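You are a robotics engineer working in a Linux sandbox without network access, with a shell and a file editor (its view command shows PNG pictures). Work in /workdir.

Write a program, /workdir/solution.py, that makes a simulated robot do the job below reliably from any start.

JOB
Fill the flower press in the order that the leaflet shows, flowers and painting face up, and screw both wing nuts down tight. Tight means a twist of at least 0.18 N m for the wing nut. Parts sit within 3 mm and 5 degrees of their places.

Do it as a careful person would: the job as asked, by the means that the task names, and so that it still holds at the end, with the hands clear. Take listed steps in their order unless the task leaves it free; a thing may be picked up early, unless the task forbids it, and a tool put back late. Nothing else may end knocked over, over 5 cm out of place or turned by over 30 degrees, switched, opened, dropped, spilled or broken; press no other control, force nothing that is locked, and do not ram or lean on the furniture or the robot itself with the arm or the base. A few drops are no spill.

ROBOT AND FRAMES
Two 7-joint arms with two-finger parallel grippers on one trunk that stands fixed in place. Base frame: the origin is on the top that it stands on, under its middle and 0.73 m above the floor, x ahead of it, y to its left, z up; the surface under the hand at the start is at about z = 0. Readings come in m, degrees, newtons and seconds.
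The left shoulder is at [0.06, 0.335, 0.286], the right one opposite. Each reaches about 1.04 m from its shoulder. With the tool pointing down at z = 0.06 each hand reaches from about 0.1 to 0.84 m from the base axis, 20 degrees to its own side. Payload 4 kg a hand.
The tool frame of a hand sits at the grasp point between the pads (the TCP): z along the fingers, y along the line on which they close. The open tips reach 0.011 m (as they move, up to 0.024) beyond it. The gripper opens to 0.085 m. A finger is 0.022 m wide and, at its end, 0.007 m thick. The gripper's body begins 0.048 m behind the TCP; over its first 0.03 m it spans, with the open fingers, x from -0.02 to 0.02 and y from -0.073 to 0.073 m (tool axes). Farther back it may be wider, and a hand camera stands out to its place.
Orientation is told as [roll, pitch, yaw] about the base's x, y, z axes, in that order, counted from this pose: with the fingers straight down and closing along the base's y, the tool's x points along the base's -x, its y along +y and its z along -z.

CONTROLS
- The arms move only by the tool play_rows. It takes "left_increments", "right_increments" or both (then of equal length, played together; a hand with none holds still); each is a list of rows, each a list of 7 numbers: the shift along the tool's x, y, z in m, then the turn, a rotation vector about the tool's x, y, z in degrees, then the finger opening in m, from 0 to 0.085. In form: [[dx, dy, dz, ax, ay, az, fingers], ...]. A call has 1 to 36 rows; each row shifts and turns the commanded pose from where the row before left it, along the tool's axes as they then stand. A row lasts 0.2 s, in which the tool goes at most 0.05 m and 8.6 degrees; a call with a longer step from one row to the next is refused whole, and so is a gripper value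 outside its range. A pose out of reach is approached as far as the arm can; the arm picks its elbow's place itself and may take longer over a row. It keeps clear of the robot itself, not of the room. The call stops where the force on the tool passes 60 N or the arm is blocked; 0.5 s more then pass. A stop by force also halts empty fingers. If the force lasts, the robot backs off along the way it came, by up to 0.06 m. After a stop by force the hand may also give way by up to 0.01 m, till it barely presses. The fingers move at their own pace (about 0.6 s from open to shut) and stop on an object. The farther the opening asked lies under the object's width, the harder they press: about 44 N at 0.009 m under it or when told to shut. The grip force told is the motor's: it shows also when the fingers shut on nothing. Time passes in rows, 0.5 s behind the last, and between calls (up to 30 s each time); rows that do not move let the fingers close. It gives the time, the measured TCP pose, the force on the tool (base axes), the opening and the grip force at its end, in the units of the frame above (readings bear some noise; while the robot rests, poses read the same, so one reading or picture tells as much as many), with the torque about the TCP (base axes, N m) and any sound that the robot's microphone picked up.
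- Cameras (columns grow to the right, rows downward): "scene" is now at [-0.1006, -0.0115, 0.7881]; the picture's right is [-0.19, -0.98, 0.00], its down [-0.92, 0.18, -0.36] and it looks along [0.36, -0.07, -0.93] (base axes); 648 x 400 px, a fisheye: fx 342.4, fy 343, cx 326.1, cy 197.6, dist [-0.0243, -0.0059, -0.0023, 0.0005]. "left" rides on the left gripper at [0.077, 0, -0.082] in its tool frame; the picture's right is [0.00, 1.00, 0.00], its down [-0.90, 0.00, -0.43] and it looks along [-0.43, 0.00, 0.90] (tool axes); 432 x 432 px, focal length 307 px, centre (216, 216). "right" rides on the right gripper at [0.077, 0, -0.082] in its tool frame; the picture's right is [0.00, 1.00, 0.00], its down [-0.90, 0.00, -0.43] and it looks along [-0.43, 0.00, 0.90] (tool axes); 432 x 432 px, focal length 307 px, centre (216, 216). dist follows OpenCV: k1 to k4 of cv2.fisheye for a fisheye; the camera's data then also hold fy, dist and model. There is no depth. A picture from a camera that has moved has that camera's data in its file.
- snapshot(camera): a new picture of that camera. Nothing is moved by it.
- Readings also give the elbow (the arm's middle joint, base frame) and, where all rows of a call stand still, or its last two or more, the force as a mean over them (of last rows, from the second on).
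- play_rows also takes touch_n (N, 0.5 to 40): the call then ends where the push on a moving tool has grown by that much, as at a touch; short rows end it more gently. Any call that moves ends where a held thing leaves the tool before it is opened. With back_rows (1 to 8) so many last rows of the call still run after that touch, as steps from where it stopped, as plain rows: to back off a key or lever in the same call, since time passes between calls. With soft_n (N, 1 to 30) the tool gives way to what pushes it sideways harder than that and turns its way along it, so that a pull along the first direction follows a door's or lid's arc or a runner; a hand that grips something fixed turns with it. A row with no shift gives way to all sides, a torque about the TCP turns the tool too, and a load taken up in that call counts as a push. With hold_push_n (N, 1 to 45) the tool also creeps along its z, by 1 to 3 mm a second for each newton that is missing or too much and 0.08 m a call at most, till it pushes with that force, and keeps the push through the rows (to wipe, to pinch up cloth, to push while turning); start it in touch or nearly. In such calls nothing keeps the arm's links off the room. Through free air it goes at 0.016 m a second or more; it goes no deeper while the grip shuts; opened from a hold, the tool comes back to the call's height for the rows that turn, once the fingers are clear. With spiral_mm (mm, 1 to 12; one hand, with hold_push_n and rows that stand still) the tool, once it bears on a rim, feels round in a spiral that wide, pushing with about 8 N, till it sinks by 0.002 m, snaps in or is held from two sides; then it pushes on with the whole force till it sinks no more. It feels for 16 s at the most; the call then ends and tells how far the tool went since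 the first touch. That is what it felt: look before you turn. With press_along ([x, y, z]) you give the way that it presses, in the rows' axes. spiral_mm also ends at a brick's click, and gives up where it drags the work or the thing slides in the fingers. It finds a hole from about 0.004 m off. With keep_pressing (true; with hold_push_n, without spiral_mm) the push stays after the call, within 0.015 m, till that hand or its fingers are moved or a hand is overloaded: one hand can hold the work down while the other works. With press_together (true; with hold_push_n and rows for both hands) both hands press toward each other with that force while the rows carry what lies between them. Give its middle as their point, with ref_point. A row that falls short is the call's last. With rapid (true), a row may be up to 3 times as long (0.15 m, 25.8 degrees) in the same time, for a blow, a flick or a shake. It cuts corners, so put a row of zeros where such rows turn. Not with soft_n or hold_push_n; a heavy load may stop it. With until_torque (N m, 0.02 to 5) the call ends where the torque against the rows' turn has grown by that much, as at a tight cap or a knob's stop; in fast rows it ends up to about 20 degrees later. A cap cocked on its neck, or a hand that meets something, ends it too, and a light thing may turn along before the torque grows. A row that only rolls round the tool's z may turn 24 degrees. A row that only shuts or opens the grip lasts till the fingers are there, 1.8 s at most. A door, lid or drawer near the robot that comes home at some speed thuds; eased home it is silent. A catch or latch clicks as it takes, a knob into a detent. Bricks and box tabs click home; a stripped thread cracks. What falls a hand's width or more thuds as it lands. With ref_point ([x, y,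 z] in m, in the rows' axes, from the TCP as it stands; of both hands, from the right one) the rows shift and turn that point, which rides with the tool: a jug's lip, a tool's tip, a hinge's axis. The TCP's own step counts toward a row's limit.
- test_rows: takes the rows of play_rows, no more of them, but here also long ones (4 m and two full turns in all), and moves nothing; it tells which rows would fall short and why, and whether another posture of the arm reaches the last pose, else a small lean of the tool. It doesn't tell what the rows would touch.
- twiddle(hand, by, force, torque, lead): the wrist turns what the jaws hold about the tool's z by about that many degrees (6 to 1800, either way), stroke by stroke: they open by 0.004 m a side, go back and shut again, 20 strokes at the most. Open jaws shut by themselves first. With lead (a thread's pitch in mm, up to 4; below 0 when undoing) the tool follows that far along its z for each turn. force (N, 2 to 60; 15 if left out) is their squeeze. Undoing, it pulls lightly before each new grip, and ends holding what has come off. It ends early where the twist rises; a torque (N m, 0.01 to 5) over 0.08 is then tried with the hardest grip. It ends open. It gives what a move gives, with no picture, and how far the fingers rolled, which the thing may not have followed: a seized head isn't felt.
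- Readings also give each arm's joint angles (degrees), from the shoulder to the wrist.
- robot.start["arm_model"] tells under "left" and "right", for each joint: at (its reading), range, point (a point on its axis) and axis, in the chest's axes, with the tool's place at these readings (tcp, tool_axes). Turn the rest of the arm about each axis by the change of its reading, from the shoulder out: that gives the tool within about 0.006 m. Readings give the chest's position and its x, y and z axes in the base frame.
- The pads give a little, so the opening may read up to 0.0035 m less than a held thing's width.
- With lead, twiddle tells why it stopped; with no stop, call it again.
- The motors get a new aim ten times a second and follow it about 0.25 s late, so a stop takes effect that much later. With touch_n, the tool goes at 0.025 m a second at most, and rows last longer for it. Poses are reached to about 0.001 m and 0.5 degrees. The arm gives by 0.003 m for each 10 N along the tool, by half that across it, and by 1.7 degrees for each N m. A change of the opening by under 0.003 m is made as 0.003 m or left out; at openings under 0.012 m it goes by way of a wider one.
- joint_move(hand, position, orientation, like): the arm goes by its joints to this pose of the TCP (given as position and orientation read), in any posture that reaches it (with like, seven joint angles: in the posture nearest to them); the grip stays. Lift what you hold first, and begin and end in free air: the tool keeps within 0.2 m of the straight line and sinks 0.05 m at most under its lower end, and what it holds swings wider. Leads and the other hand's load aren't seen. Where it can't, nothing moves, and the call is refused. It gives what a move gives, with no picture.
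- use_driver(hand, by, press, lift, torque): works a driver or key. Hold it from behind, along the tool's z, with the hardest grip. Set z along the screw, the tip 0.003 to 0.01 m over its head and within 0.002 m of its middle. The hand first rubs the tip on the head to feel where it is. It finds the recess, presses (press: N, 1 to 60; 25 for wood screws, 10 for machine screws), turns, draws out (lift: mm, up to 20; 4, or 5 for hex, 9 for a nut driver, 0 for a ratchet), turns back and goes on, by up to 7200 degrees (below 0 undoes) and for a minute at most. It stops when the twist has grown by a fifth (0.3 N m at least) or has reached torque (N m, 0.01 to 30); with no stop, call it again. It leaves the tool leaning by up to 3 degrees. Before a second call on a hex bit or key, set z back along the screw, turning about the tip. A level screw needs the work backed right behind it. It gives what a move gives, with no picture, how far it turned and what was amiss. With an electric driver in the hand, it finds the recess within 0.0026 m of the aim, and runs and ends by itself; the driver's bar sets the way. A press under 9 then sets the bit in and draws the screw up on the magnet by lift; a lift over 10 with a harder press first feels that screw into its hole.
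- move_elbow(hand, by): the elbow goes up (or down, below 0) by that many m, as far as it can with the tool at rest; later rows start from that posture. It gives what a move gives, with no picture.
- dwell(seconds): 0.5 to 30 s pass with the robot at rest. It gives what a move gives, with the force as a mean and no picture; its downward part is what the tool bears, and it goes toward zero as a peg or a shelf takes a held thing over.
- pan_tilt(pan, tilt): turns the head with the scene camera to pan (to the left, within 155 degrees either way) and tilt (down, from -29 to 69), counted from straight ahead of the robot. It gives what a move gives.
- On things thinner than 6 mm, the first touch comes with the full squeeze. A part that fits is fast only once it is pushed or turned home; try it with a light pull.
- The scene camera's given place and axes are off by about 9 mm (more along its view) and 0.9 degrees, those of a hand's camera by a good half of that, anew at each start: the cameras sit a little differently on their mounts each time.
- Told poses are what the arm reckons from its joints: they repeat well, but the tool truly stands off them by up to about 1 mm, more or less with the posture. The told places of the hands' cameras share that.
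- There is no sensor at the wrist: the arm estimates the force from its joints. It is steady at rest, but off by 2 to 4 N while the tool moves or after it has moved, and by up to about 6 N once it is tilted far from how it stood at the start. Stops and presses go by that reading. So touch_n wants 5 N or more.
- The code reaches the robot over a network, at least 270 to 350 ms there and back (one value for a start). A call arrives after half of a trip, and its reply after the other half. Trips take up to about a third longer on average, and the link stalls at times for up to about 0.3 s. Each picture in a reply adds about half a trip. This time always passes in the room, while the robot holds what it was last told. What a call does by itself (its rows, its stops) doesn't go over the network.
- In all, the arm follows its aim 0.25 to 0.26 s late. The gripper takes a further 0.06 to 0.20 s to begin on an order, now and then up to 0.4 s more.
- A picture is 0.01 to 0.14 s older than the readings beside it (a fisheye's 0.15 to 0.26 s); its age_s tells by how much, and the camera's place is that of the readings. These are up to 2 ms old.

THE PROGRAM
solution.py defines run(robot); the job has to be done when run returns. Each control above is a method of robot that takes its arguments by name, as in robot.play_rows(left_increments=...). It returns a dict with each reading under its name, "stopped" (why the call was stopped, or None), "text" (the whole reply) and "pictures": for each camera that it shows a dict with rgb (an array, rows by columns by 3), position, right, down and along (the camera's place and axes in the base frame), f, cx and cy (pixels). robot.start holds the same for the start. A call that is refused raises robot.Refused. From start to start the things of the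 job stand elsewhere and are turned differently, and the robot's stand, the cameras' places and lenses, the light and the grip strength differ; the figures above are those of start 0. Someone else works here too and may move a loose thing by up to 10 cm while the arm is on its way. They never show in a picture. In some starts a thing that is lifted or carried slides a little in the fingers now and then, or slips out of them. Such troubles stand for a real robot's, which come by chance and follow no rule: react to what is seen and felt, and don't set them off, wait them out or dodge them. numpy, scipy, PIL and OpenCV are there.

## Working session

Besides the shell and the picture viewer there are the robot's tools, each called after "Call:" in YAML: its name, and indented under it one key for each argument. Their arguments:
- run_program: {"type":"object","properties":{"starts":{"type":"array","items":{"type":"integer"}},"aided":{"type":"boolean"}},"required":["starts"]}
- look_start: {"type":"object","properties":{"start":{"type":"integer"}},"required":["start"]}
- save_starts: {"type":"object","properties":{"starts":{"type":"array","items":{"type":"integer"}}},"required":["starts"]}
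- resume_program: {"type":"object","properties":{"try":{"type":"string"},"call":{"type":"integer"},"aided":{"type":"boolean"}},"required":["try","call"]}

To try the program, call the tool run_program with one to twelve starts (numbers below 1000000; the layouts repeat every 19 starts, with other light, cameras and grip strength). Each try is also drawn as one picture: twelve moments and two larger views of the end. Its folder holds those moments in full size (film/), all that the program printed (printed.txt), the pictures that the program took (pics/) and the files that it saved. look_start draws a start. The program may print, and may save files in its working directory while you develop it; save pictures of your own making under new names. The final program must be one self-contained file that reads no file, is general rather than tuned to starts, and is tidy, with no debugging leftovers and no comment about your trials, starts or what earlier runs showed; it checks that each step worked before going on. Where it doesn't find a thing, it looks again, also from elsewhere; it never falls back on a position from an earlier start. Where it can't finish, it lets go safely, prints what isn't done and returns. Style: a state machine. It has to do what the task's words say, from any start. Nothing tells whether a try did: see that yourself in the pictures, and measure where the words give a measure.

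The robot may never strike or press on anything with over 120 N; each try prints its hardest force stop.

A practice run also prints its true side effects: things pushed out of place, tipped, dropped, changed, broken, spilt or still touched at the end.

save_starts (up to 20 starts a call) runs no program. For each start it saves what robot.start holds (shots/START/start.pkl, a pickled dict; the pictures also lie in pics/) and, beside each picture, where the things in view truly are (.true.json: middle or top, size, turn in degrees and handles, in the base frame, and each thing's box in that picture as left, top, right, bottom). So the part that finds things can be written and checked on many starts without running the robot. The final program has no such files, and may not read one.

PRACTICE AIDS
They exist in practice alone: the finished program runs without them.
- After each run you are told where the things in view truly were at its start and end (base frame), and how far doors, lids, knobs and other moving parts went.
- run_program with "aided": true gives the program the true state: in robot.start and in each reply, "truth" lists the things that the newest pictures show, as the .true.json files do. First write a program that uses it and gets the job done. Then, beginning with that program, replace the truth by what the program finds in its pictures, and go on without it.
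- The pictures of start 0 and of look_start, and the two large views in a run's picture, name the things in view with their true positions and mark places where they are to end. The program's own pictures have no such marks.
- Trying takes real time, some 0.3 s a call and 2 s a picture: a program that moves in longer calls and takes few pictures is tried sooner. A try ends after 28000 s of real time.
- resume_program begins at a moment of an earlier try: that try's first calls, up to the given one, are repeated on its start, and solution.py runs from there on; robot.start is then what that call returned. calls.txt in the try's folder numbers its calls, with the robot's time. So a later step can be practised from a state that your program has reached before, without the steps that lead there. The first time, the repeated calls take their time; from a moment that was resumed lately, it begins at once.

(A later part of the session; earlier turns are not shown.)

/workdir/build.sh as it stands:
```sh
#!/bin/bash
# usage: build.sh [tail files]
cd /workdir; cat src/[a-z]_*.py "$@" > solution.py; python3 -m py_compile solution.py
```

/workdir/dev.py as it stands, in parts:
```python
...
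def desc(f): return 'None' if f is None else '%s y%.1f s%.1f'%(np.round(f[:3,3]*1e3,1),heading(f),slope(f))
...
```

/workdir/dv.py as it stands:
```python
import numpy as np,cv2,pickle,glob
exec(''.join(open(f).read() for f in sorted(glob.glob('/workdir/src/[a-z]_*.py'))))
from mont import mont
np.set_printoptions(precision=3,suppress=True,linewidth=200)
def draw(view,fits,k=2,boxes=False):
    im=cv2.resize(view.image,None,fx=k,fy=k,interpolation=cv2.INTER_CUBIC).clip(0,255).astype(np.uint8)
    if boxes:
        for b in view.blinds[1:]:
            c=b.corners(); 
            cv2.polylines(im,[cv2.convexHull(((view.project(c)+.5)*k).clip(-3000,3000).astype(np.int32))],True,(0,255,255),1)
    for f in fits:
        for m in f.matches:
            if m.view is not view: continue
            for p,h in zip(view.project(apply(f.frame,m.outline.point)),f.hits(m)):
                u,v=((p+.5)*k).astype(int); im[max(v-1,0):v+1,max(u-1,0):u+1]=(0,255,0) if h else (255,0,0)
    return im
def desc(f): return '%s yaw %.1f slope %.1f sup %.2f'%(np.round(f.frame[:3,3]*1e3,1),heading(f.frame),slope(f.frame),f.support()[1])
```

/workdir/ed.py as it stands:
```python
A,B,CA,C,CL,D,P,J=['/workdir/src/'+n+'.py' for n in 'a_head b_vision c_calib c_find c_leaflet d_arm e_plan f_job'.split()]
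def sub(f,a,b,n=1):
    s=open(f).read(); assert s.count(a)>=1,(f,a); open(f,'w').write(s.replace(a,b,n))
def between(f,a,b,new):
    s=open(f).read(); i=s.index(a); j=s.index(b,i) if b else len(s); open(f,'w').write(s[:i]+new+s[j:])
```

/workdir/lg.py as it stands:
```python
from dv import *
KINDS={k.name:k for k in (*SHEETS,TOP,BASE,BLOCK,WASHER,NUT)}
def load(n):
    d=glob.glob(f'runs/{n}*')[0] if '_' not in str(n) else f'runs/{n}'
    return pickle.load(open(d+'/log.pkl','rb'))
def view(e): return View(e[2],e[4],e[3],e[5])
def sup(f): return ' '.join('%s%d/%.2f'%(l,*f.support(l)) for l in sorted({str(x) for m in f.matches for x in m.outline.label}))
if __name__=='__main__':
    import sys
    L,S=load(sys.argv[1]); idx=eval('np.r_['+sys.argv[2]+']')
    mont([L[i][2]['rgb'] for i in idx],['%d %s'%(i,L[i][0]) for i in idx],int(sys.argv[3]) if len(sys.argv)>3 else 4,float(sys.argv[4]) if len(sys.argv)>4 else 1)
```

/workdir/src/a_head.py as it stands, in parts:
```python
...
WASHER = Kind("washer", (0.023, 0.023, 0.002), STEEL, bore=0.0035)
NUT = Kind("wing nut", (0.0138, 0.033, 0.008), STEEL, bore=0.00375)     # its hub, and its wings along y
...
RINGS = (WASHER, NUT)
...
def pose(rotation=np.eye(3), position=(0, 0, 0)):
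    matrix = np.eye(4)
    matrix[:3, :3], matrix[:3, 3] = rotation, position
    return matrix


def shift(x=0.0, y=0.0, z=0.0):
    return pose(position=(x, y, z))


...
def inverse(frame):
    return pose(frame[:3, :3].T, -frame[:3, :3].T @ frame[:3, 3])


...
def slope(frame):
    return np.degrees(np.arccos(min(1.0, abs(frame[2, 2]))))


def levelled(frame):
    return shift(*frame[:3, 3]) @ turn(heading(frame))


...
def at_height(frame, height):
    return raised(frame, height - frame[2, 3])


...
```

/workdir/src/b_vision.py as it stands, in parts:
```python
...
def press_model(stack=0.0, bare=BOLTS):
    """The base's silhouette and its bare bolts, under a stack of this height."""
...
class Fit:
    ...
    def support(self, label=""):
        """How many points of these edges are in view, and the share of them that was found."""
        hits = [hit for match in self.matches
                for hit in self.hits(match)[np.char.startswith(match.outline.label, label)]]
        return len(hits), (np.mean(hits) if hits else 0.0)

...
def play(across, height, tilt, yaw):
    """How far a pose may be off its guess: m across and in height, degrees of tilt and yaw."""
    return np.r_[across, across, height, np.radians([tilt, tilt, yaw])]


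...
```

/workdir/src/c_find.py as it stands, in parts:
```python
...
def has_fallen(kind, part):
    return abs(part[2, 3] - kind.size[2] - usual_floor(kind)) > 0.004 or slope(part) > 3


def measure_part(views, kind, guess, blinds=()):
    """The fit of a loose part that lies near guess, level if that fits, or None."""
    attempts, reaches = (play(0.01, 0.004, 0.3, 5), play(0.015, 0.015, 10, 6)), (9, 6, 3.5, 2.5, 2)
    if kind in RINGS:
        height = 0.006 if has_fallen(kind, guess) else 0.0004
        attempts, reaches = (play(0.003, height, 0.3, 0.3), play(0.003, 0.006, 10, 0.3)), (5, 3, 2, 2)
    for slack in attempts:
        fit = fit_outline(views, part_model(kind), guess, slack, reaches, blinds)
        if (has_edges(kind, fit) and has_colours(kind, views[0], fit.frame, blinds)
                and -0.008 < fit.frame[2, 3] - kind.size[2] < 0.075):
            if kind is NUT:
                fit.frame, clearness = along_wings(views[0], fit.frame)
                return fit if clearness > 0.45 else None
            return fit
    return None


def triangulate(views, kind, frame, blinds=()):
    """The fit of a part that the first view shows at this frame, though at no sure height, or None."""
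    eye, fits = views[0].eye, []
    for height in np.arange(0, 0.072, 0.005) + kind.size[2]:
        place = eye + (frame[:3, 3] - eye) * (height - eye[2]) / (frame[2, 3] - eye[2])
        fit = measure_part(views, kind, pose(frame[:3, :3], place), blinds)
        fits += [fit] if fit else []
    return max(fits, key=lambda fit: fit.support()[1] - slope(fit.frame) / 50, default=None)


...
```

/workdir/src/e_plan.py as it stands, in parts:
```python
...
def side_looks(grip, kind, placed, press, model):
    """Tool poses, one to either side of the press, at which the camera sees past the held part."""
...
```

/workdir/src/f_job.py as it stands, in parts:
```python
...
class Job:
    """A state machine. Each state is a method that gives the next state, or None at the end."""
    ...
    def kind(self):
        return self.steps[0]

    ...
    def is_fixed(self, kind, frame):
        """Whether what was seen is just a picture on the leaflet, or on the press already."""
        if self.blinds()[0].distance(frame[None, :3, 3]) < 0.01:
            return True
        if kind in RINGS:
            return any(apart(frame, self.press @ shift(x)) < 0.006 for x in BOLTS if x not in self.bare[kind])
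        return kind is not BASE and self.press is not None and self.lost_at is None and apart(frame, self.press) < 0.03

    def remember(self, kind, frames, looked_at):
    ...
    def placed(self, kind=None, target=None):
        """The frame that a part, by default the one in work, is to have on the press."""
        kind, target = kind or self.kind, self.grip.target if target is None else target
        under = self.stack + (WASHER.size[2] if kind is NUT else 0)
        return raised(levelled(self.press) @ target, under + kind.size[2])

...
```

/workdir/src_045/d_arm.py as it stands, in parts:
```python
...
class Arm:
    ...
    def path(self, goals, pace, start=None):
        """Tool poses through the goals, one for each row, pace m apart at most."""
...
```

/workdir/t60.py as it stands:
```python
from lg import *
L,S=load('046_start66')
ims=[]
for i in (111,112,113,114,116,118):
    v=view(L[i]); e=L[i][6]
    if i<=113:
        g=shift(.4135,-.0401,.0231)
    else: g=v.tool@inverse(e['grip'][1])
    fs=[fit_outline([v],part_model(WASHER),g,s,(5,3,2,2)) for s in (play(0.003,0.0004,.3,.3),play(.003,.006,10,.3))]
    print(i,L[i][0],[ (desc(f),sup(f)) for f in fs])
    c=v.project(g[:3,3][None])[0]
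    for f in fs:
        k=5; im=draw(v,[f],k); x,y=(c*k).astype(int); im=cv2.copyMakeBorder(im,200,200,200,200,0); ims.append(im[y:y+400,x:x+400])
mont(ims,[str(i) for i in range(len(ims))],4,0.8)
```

View /workdir/v/m.png

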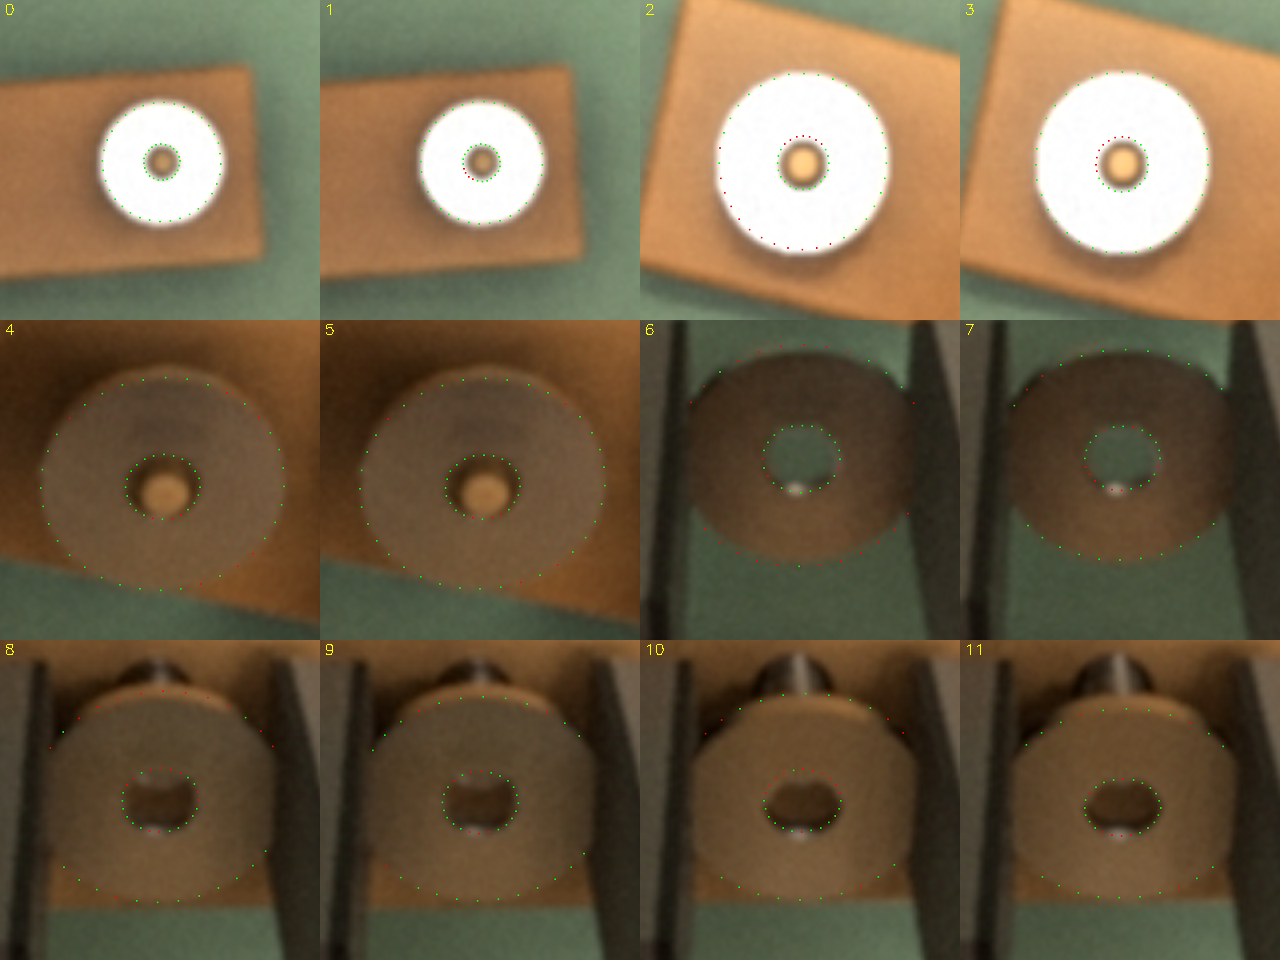

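```bash
cd /workdir; cp -r src src_046; python - <<'E'
from ed import *
sub(C,'''def measure_part(views, kind, guess, blinds=()):
''','''def along_sight(view, frame, height):
    """The frame, shifted along the camera's line of sight to this height."""
    sight = frame[:3, 3] - view.eye
    return pose(frame[:3, :3], view.eye + sight * (height - view.eye[2]) / sight[2])


def measure_part(views, kind, guess, blinds=()):
''')
sub(C,'''    if kind in RINGS:
        height = 0.006 if has_fallen(kind, guess) else 0.0004
        attempts, reaches = (play(0.003, height, 0.3, 0.3), play(0.003, 0.006, 10, 0.3)), (5, 3, 2, 2)
''','''    on_peg = kind in RINGS and not has_fallen(kind, guess)
    if kind in RINGS:
        attempts = (play(0.003, 0.0004 if on_peg else 0.006, 0.3, 0.3), play(0.003, 0.006, 10, 0.3))
        reaches = (5, 3, 2, 2)
''')
sub(C,'''                and -0.008 < fit.frame[2, 3] - kind.size[2] < 0.075):
''','''                and -0.008 < fit.frame[2, 3] - kind.size[2] < 0.075):
            if on_peg and len(views) == 1 and -0.004 < fit.frame[2, 3] - guess[2, 3] < 0.01 and slope(fit.frame) < 8:
                # Glare makes a ring look larger, and so nearer, than it is.
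                fit.frame = levelled(along_sight(views[0], fit.frame, guess[2, 3]))
''')
between(C,'''    eye, fits = views[0].eye, []''','''    return max(fits, key=lambda fit: fit.support()[1] - slope''','''    guesses = [along_sight(views[0], frame, floor + kind.size[2]) for floor in np.arange(0, 0.072, 0.005)]
    fits = [fit for guess in guesses if (fit := measure_part(views, kind, guess, blinds))]
''')
E
cat > x13.py <<'E'

# ---- drop test
import random
random.seed(int(time.time()))
DROPPED=set()
_carry=Job.carry
def carry(self):
    n=len(self.steps)
    if n not in DROPPED:
        DROPPED.add(n)
        arm=self.grip.arm
        tool=side_looks(self.grip,self.kind,self.placed(),self.press,press_model(self.stack,self.bare[NUT]))[0]
        way=arm.path([at_height(arm.aim,tool[2,3]),tool],0.035)
        k=random.randint(2,len(way)-1)
        arm.play(way[:k+1]+[way[k]])
        NOTES.append('DROP %s at %s'%(self.kind.name,desc(arm.aim@inverse(self.grip.hold))))
        o=arm.opening; arm.opening=o+0.012; arm.holding=False; arm.play([arm.aim]*3); arm.opening=o; arm.holding=True
        arm.play([arm.aim]*4)
    return _carry(self)
carry.__name__='carry'
Job.carry=carry
_finish=Job.finish
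def finish(self):
    if len(self.steps)>5:
        NOTES.append('SKIP '+self.kind.name); self.steps.pop(0); return self.next_step
    return _finish(self)
Job.finish=finish
_ns=Job.next_step
def next_step(self):
    if self.kind in RINGS: return _finish(self)
    return _ns(self)
Job.next_step=next_step
_fp=Job.find_part
def find_part(self):
    r=_fp(self)
    if self.lost_at is not None:
        t=self.arms[0].robot.r.snapshot(camera='left' if not self.arms[0].parked else 'right').get('truth')
        NOTES.append('FOUND %s  truth %s'%(desc(self.part),[ (x.get('name'),x.get('top') or x.get('middle'),x.get('turn')) for x in (t or []) if np.linalg.norm(np.array(x.get('top') or x.get('middle'))[:2]-self.part[:2,3])<0.03]))
    return r
find_part.__name__='find_part'
Job.find_part=find_part
E
ls shots | head -3; python -c "
import json,glob
f=glob.glob('/workdir/shots/*/pics/*left.true.json')[0]; print(str(json.load(open(f)))[:900])"
python t60.py >/dev/null; ./build.sh dev.py x13.py; python - <<'E'
from lg import *
L,S=load('046_start66')
print(desc(measure_part([view(L[112])],WASHER,shift(.4135,-.0401,.0231))))
E
```

```text
0
1
10
{'time_s': 0.0, 'things': [{'name': 'flower press base', 'centre': [0.2, 0.195, 0.034], 'size': [0.164, 0.056, 0.067], 'yaw': 128.0, 'tilt': 0, 'foot_top_z': [0.0, 0.067]}, {'name': 'daisy blotter', 'centre': [0.266, 0.425, 0.018], 'size': [0.15, 0.05, 0.003], 'yaw': -7.0, 'tilt': 0, 'foot_top_z': [0.016, 0.019]}, {'name': 'corrugated pad', 'centre': [0.268, -0.032, 0.018], 'size': [0.15, 0.05, 0.004], 'yaw': -15.0, 'tilt': 0, 'foot_top_z': [0.016, 0.02]}, {'name': 'fern blotter', 'centre': [0.284, 0.584, 0.018], 'size': [0.15, 0.05, 0.003], 'yaw': -7.0, 'tilt': 0, 'foot_top_z': [0.016, 0.019], 'box': [246, 0, 297, 18]}, {'name': 'corrugated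 pad', 'centre': [0.247, -0.11, 0.018], 'size': [0.15, 0.05, 0.004], 'yaw': -15.0, 'tilt': 0, 'foot_top_z': [0.016, 0.02]}, {'name': 'pansy blotter', 'centre': [0.256, 0.345, 0.018], 'size': [0.15, 0.05, 0.003], 'yaw': -7.0, 'tilt': 0, 'foot_top_z': [
[413.8 -40.1  23.1] yaw -0.0 slope 0.0 sup 1.00
```

```bash
cd /workdir; python - <<'E'
from ed import *
f='/workdir/x13.py'
between(f,"        NOTES.append('FOUND","    return r","""        t=t.get('things') if isinstance(t,dict) else t
        NOTES.append('FOUND %s  truth %s'%(desc(self.part),[(x['name'],x.get('centre'),x.get('yaw'),x.get('tilt'),x.get('foot_top_z')) for x in (t or []) if 'centre' in x and np.linalg.norm(np.array(x['centre'])[:2]-self.part[:2,3])<0.03]))
""")
E
./build.sh dev.py x13.py
```

```text
(no output)
```

Call:
run_program:
  starts: [0,3,7,12]
  aided: true

```text
start 0: the program ran to its end; ended at 1010 s after 642 calls; force stops 0; side effects: none; picture: runs/047_start0/film.png
truly, at the start (base frame, m): flower press base middle [0.294, -0.053, 0.034], turned 75.0 degrees; daisy blotter middle [0.222, 0.18, 0.018], turned -10.0 degrees; corrugated pad middle [0.246, -0.199, 0.018], turned -5.0 degrees; fern blotter middle [0.249, 0.337, 0.018], turned -10.0 degrees; corrugated pad middle [0.239, -0.279, 0.018], turned -5.0 degrees; pansy blotter middle [0.208, 0.101, 0.018], turned -10.0 degrees; corrugated pad middle [0.232, -0.358, 0.018], turned -5.0 degrees; poppy blotter middle [0.235, 0.258, 0.018], turned -10.0 degrees; corrugated pad middle [0.225, -0.438, 0.018], turned -5.0 degrees; painted top board middle [0.425, -0.031, 0.006], turned 93.0 degrees; steel washer middle [0.377, 0.096, 0.022], turned 107.0 degrees; steel washer middle [0.362, -0.328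, 0.022], turned 124.0 degrees; wing nut middle [0.359, 0.153, 0.03], turned 107.0 degrees; wing nut middle [0.395, -0.378, 0.03], turned 124.0 degrees; peg block middle [0.368, 0.125, 0.013], turned -73.0 degrees; leaflet middle [0.62, -0.113, 0.133], turned -88.0 degrees
truly, at the end (base frame, m): flower press base middle [0.294, -0.053, 0.034], turned 75.0 degrees; daisy blotter middle [0.294, -0.053, 0.017], turned 75.0 degrees; corrugated pad middle [0.245, -0.199, 0.018], turned -5.0 degrees; fern blotter middle [0.293, -0.053, 0.024], turned 75.0 degrees; corrugated pad middle [0.295, -0.053, 0.021], turned -105.0 degrees; pansy blotter middle [0.294, -0.053, 0.027], turned 75.0 degrees; corrugated pad middle [0.252, -0.321, 0.018], turned -21.0 degrees; poppy blotter middle [0.294, -0.054, 0.034], turned 75.0 degrees; corrugated pad middle [0.293, -0.054, 0.031], turned 75.0 degrees; painted top board middle [0.294, -0.052, 0.041], turned 75.0 degrees; steel washer middle [0.362, -0.328, 0.022], turned 124.0 degrees; wing nut middle [0.395, -0.378, 0.03], turned 124.0 degrees; rim ring middle [0.363, -0.675, 0.007], turned -90.0 degrees; picture card middle [0.348, -0.82, 0.055], turned -90.0 degrees; picture card middle [0.398, -0.82, 0.055], turned -90.0 degrees; teal painting smock middle [0.499, 0.783, 0.024], its own corners (two of the hem, then the upper outer ends) [[0.512, 0.879, 0.005], [0.587, 0.697, 0.003], [0.523, 0.74, 0.008], [0.444, 0.778, 0.003]], the middle of its top edge [0.564, 0.807, 0.001], 20% lying open
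carry: the part has slipped out of the fingers
carry: the part has slipped out of the fingers
carry: the part has slipped out of the fingers
carry: the part has slipped out of the fingers
take: a finger has met something beside the corrugated pad
take: a finger has met something beside the corrugated pad
take: a finger has met something beside the corrugated pad
take: a finger has met something beside the corrugated pad
take: a finger has met something beside the corrugated pad
take: a finger has met something beside the corrugated pad
carry: the part has slipped out of the fingers
carry: the part has slipped out of the fingers
carry: the part has slipped out of the fingers
take: a finger has met something beside the corrugated pad
take: a finger has met something beside the corrugated pad
take: a finger has met something beside the corrugated pad
take: a finger has met something beside the corrugated pad
take: a finger has met something beside the corrugated pad
take: a finger has met something beside the corrugated pad
take: a finger has met something beside the corrugated pad
carry: the part has slipped out of the fingers
Not done: washer, washer, wing nut, wing nut

start 3: the program ran to its end; ended at 831 s after 524 calls; force stops 0; side effects: none; picture: runs/047_start3/film.png
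truly, at the start (base frame, m): flower press base middle [0.2, 0.195, 0.034], turned 128.0 degrees; daisy blotter middle [0.266, 0.425, 0.018], turned -7.0 degrees; corrugated pad middle [0.268, -0.032, 0.018], turned -15.0 degrees; fern blotter middle [0.284, 0.584, 0.018], turned -7.0 degrees; corrugated pad middle [0.247, -0.11, 0.018], turned -15.0 degrees; pansy blotter middle [0.256, 0.345, 0.018], turned -7.0 degrees; corrugated pad middle [0.226, -0.187, 0.018], turned -15.0 degrees; poppy blotter middle [0.275, 0.504, 0.018], turned -7.0 degrees; corrugated pad middle [0.206, -0.264, 0.018], turned -15.0 degrees; painted top board middle [0.382, 0.15, 0.006], turned -47.0 degrees; steel washer middle [0.424, 0.371, 0.022], turned 100.0 degrees; steel washer middle [0.422, -0.027, 0.022], turned 106.0 degrees; wing nut middle [0.413, 0.43, 0.03], turned 100.0 degrees; wing nut middle [0.439, -0.084, 0.03], turned 106.0 degrees; peg block middle [0.431, -0.056, 0.013], turned -74.0 degrees; peg block middle [0.418, 0.4, 0.013], turned -80.0 degrees
truly, at the end (base frame, m): flower press base middle [0.2, 0.195, 0.034], turned 128.0 degrees; pansy blotter middle [0.271, 0.275, 0.002], turned -8.0 degrees; corrugated pad middle [0.201, -0.126, 0.016], turned -28.0 degrees; poppy blotter middle [0.25, 0.243, 0.004], turned -50.0 degrees; corrugated pad middle [0.157, 0.086, 0.002], turned -54.0 degrees; painted top board middle [0.2, 0.195, 0.035], turned -52.0 degrees; picture card middle [0.348, -0.65, 0.055], turned -90.0 degrees; picture card middle [0.298, -0.65, 0.055], turned -90.0 degrees; picture card middle [0.348, -0.57, 0.055], turned -90.0 degrees; picture card middle [0.298, -0.57, 0.055], turned -90.0 degrees; card rack middle [0.323, -0.61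, 0.015], turned -90.0 degrees; spindle knob middle [0.213, -0.59, 0.012], turned 90.0 degrees; drying rest middle [0.27, 0.465, 0.008], turned -97.0 degrees; zoetrope foot middle [0.263, -0.8, 0.041], turned -90.0 degrees; rim ring middle [0.313, -0.425, 0.007], turned -90.0 degrees; peg block middle [0.418, 0.4, 0.013], turned -80.0 degrees
carry: the part has slipped out of the fingers
carry: the part has slipped out of the fingers
carry: the part has slipped out of the fingers
carry: the part has slipped out of the fingers
carry: the part has slipped out of the fingers
take: a finger has met something beside the pansy blotter
approach: the pansy blotter isn't where it was
approach: the pansy blotter isn't where it was
approach: the pansy blotter isn't where it was
approach: the pansy blotter isn't where it was
approach: the pansy blotter isn't where it was
carry: the part has slipped out of the fingers
carry: the part has slipped out of the fingers
plan: no arm can take the poppy blotter to the press
plan: no arm can take the poppy blotter to the press
plan: no arm can take the poppy blotter to the press
plan: no arm can take the poppy blotter to the press
plan: no arm can take the poppy blotter to the press
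plan: no arm can take the poppy blotter to the press
carry: the part has slipped out of the fingers
carry: the part has slipped out of the fingers
Not done: washer, washer, wing nut, wing nut

start 7: the program ran to its end; ended at 955 s after 593 calls; force stops 0; side effects: none; picture: runs/047_start7/film.png
truly, at the start (base frame, m): flower press base middle [0.238, 0.062, 0.034], turned -108.0 degrees; daisy blotter middle [0.281, 0.291, 0.018], turned -11.0 degrees; corrugated pad middle [0.183, -0.121, 0.018], turned 8.0 degrees; fern blotter middle [0.31, 0.448, 0.018], turned -11.0 degrees; corrugated pad middle [0.193, -0.2, 0.018], turned 8.0 degrees; pansy blotter middle [0.266, 0.212, 0.018], turned -11.0 degrees; corrugated pad middle [0.204, -0.28, 0.018], turned 8.0 degrees; poppy blotter middle [0.296, 0.37, 0.018], turned -11.0 degrees; corrugated pad middle [0.214, -0.359, 0.018], turned 8.0 degrees; painted top board middle [0.406, 0.024, 0.006], turned -75.0 degrees; steel washer middle [0.449, -0.119, 0.022], turned 90.0 degrees; wing nut middle [0.437, 0.218, 0.03], turned 81.0 degrees; wing nut middle [0.449, -0.179, 0.03], turned 90.0 degrees; leaflet middle [0.617, 0.005, 0.133], turned -96.0 degrees; peg block middle [0.449, -0.149, 0.013], turned -90.0 degrees; peg block middle [0.432, 0.189, 0.013], turned -99.0 degrees
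truly, at the end (base frame, m): flower press base middle [0.238, 0.062, 0.034], turned -108.0 degrees; daisy blotter middle [0.176, 0.078, 0.002], turned -105.0 degrees; corrugated pad middle [0.193, -0.2, 0.018], turned 8.0 degrees; pansy blotter middle [0.254, 0.171, 0.002], turned -13.0 degrees; poppy blotter middle [0.188, 0.09, 0.005], turned -108.0 degrees; corrugated pad middle [0.265, -0.171, 0.022], turned 38.0 degrees; painted top board middle [0.238, 0.061, 0.032], turned -107.0 degrees; picture card middle [0.348, -0.72, 0.055], turned -90.0 degrees; picture card middle [0.398, -0.72, 0.055], turned -90.0 degrees; rim ring middle [0.363, -0.575, 0.007], turned -90.0 degrees; picture card middle [0.348, -0.8, 0.055], turned -90.0 degrees; spindle knob middle [0.263, -0.74, 0.012], turned 90.0 degrees; picture card middle [0.398, -0.8, 0.055], turned -90.0 degrees; card rack middle [0.373, -0.76, 0.015], turned -90.0 degrees; teal painting smock middle [0.499, 0.883, 0.024], its own corners (two of the hem, then the upper outer ends) [[0.512, 0.979, 0.005], [0.587, 0.797, 0.003], [0.523, 0.84, 0.008], [0.444, 0.877, 0.003]], the middle of its top edge [0.565, 0.907, 0.001], 20% lying open; drying rest middle [0.288, 0.33, 0.008], turned -101.0 degrees
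carry: the part has slipped out of the fingers
plan: no arm can take the daisy blotter to the press
plan: no arm can take the daisy blotter to the press
plan: no arm can take the daisy blotter to the press
plan: no arm can take the daisy blotter to the press
plan: no arm can take the daisy blotter to the press
plan: no arm can take the daisy blotter to the press
carry: the part has slipped out of the fingers
carry: the part has slipped out of the fingers
check_place: the fern blotter isn't seen in its place
carry: the part has slipped out of the fingers
carry: the part has slipped out of the fingers
take: a finger has met something beside the pansy blotter
take: a finger has met something beside the pansy blotter
take: a finger has met something beside the pansy blotter
take: a finger has met something beside the pansy blotter
take: a finger has met something beside the pansy blotter
take: a finger has met something beside the pansy blotter
carry: the part has slipped out of the fingers
carry: the part has slipped out of the fingers
carry: the part has slipped out of the fingers
check_place: the corrugated pad isn't seen in its place
carry: the part has slipped out of the fingers
Not done: washer, washer, wing nut, wing nut

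start 12: the program ran to its end; ended at 1504 s after 840 calls; force stops 0; side effects: none; picture: runs/047_start12/film.png
truly, at the start (base frame, m): flower press base middle [0.241, -0.015, 0.034], turned 17.0 degrees; daisy blotter middle [0.245, 0.186, 0.018], turned 0.0 degrees; corrugated pad middle [0.315, -0.179, 0.018], turned 1.0 degrees; fern blotter middle [0.244, 0.346, 0.018], turned 0.0 degrees; corrugated pad middle [0.317, -0.259, 0.018], turned 1.0 degrees; pansy blotter middle [0.245, 0.106, 0.018], turned 0.0 degrees; corrugated pad middle [0.318, -0.339, 0.018], turned 1.0 degrees; poppy blotter middle [0.244, 0.266, 0.018], turned 0.0 degrees; corrugated pad middle [0.32, -0.419, 0.018], turned 1.0 degrees; painted top board middle [0.434, -0.058, 0.006], turned 163.0 degrees; steel washer middle [0.374, 0.148, 0.022], turned 80.0 degrees; steel washer middle [0.454, -0.292, 0.022], turned 116.0 degrees; wing nut middle [0.385, 0.207, 0.03], turned 80.0 degrees; wing nut middle [0.48, -0.346, 0.03], turned 116.0 degrees; leaflet middle [0.638, -0.096, 0.133], turned -89.0 degrees; peg block middle [0.379, 0.178, 0.013], turned -100.0 degrees
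truly, at the end (base frame, m): flower press base middle [0.241, -0.015, 0.034], turned 17.0 degrees; corrugated pad middle [0.314, -0.178, 0.018], turned 2.0 degrees; fern blotter middle [0.249, 0.206, 0.015], turned 0.0 degrees; corrugated pad middle [0.317, -0.258, 0.018], turned 1.0 degrees; corrugated pad middle [0.306, -0.2, 0.022], turned -92.0 degrees; poppy blotter middle [0.252, 0.131, 0.015], turned 12.0 degrees; corrugated pad middle [0.316, -0.387, 0.014], turned 3.0 degrees; painted top board middle [0.241, -0.015, 0.027], turned 17.0 degrees; steel washer middle [0.454, -0.292, 0.022], turned 116.0 degrees; rim ring middle [0.363, -0.675, 0.007], turned -90.0 degrees; picture card middle [0.348, -0.82, 0.055], turned -90.0 degrees; picture card middle [0.398, -0.82, 0.055], turned -90.0 degrees; teal painting smock middle [0.499, 0.783, 0.024], its own corners (two of the hem, then the upper outer ends) [[0.512, 0.879, 0.005], [0.587, 0.697, 0.003], [0.523, 0.74, 0.008], [0.444, 0.777, 0.003]], the middle of its top edge [0.565, 0.807, 0.001], 20% lying open; spindle knob middle [0.263, -0.84, 0.012], turned 90.0 degrees; picture card middle [0.348, -0.9, 0.055], turned -90.0 degrees; card rack middle [0.373, -0.86, 0.015], turned -90.0 degrees

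take: a finger has met something beside the corrugated pad
take: a finger has met something beside the corrugated pad
take: a finger has met something beside the corrugated pad
take: a finger has met something beside the corrugated pad
take: a finger has met something beside the corrugated pad
carry: the part has slipped out of the fingers
take: a finger has met something beside the fern blotter
take: a finger has met something beside the fern blotter
take: a finger has met something beside the fern blotter
take: a finger has met something beside the fern blotter
take: a finger has met something beside the fern blotter
take: a finger has met something beside the fern blotter
carry: the part has slipped out of the fingers
take: a finger has met something beside the corrugated pad
take: a finger has met something beside the corrugated pad
take: a finger has met something beside the corrugated pad
take: a finger has met something beside the corrugated pad
take: a finger has met something beside the corrugated pad
take: a finger has met something beside the corrugated pad
carry: the part has slipped out of the fingers
take: a finger has met something beside the corrugated pad
take: a finger has met something beside the corrugated pad
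take: a finger has met something beside the corrugated pad
take: a finger has met something beside the corrugated pad
take: a finger has met something beside the corrugated pad
take: a finger has met something beside the corrugated pad
take: a finger has met something beside the corrugated pad
take: a finger has met something beside the poppy blotter
take: a finger has met something beside the poppy blotter
take: a finger has met something beside the poppy blotter
take: a finger has met something beside the poppy blotter
take: a finger has met something beside the poppy blotter
carry: the part has slipped out of the fingers
take: a finger has met something beside the poppy blotter
take: a finger has met something beside the corrugated pad
take: a finger has met something beside the corrugated pad
take: a finger has met something beside the corrugated pad
take: a finger has met something beside the corrugated pad
take: a finger has met something beside the corrugated pad
take: a finger has met something beside the corrugated pad
take: a finger has met something beside the corrugated pad
carry: the part has slipped out of the fingers
take: a finger has met something beside the top board
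Not done: washer, washer, wing nut, wing nut
```

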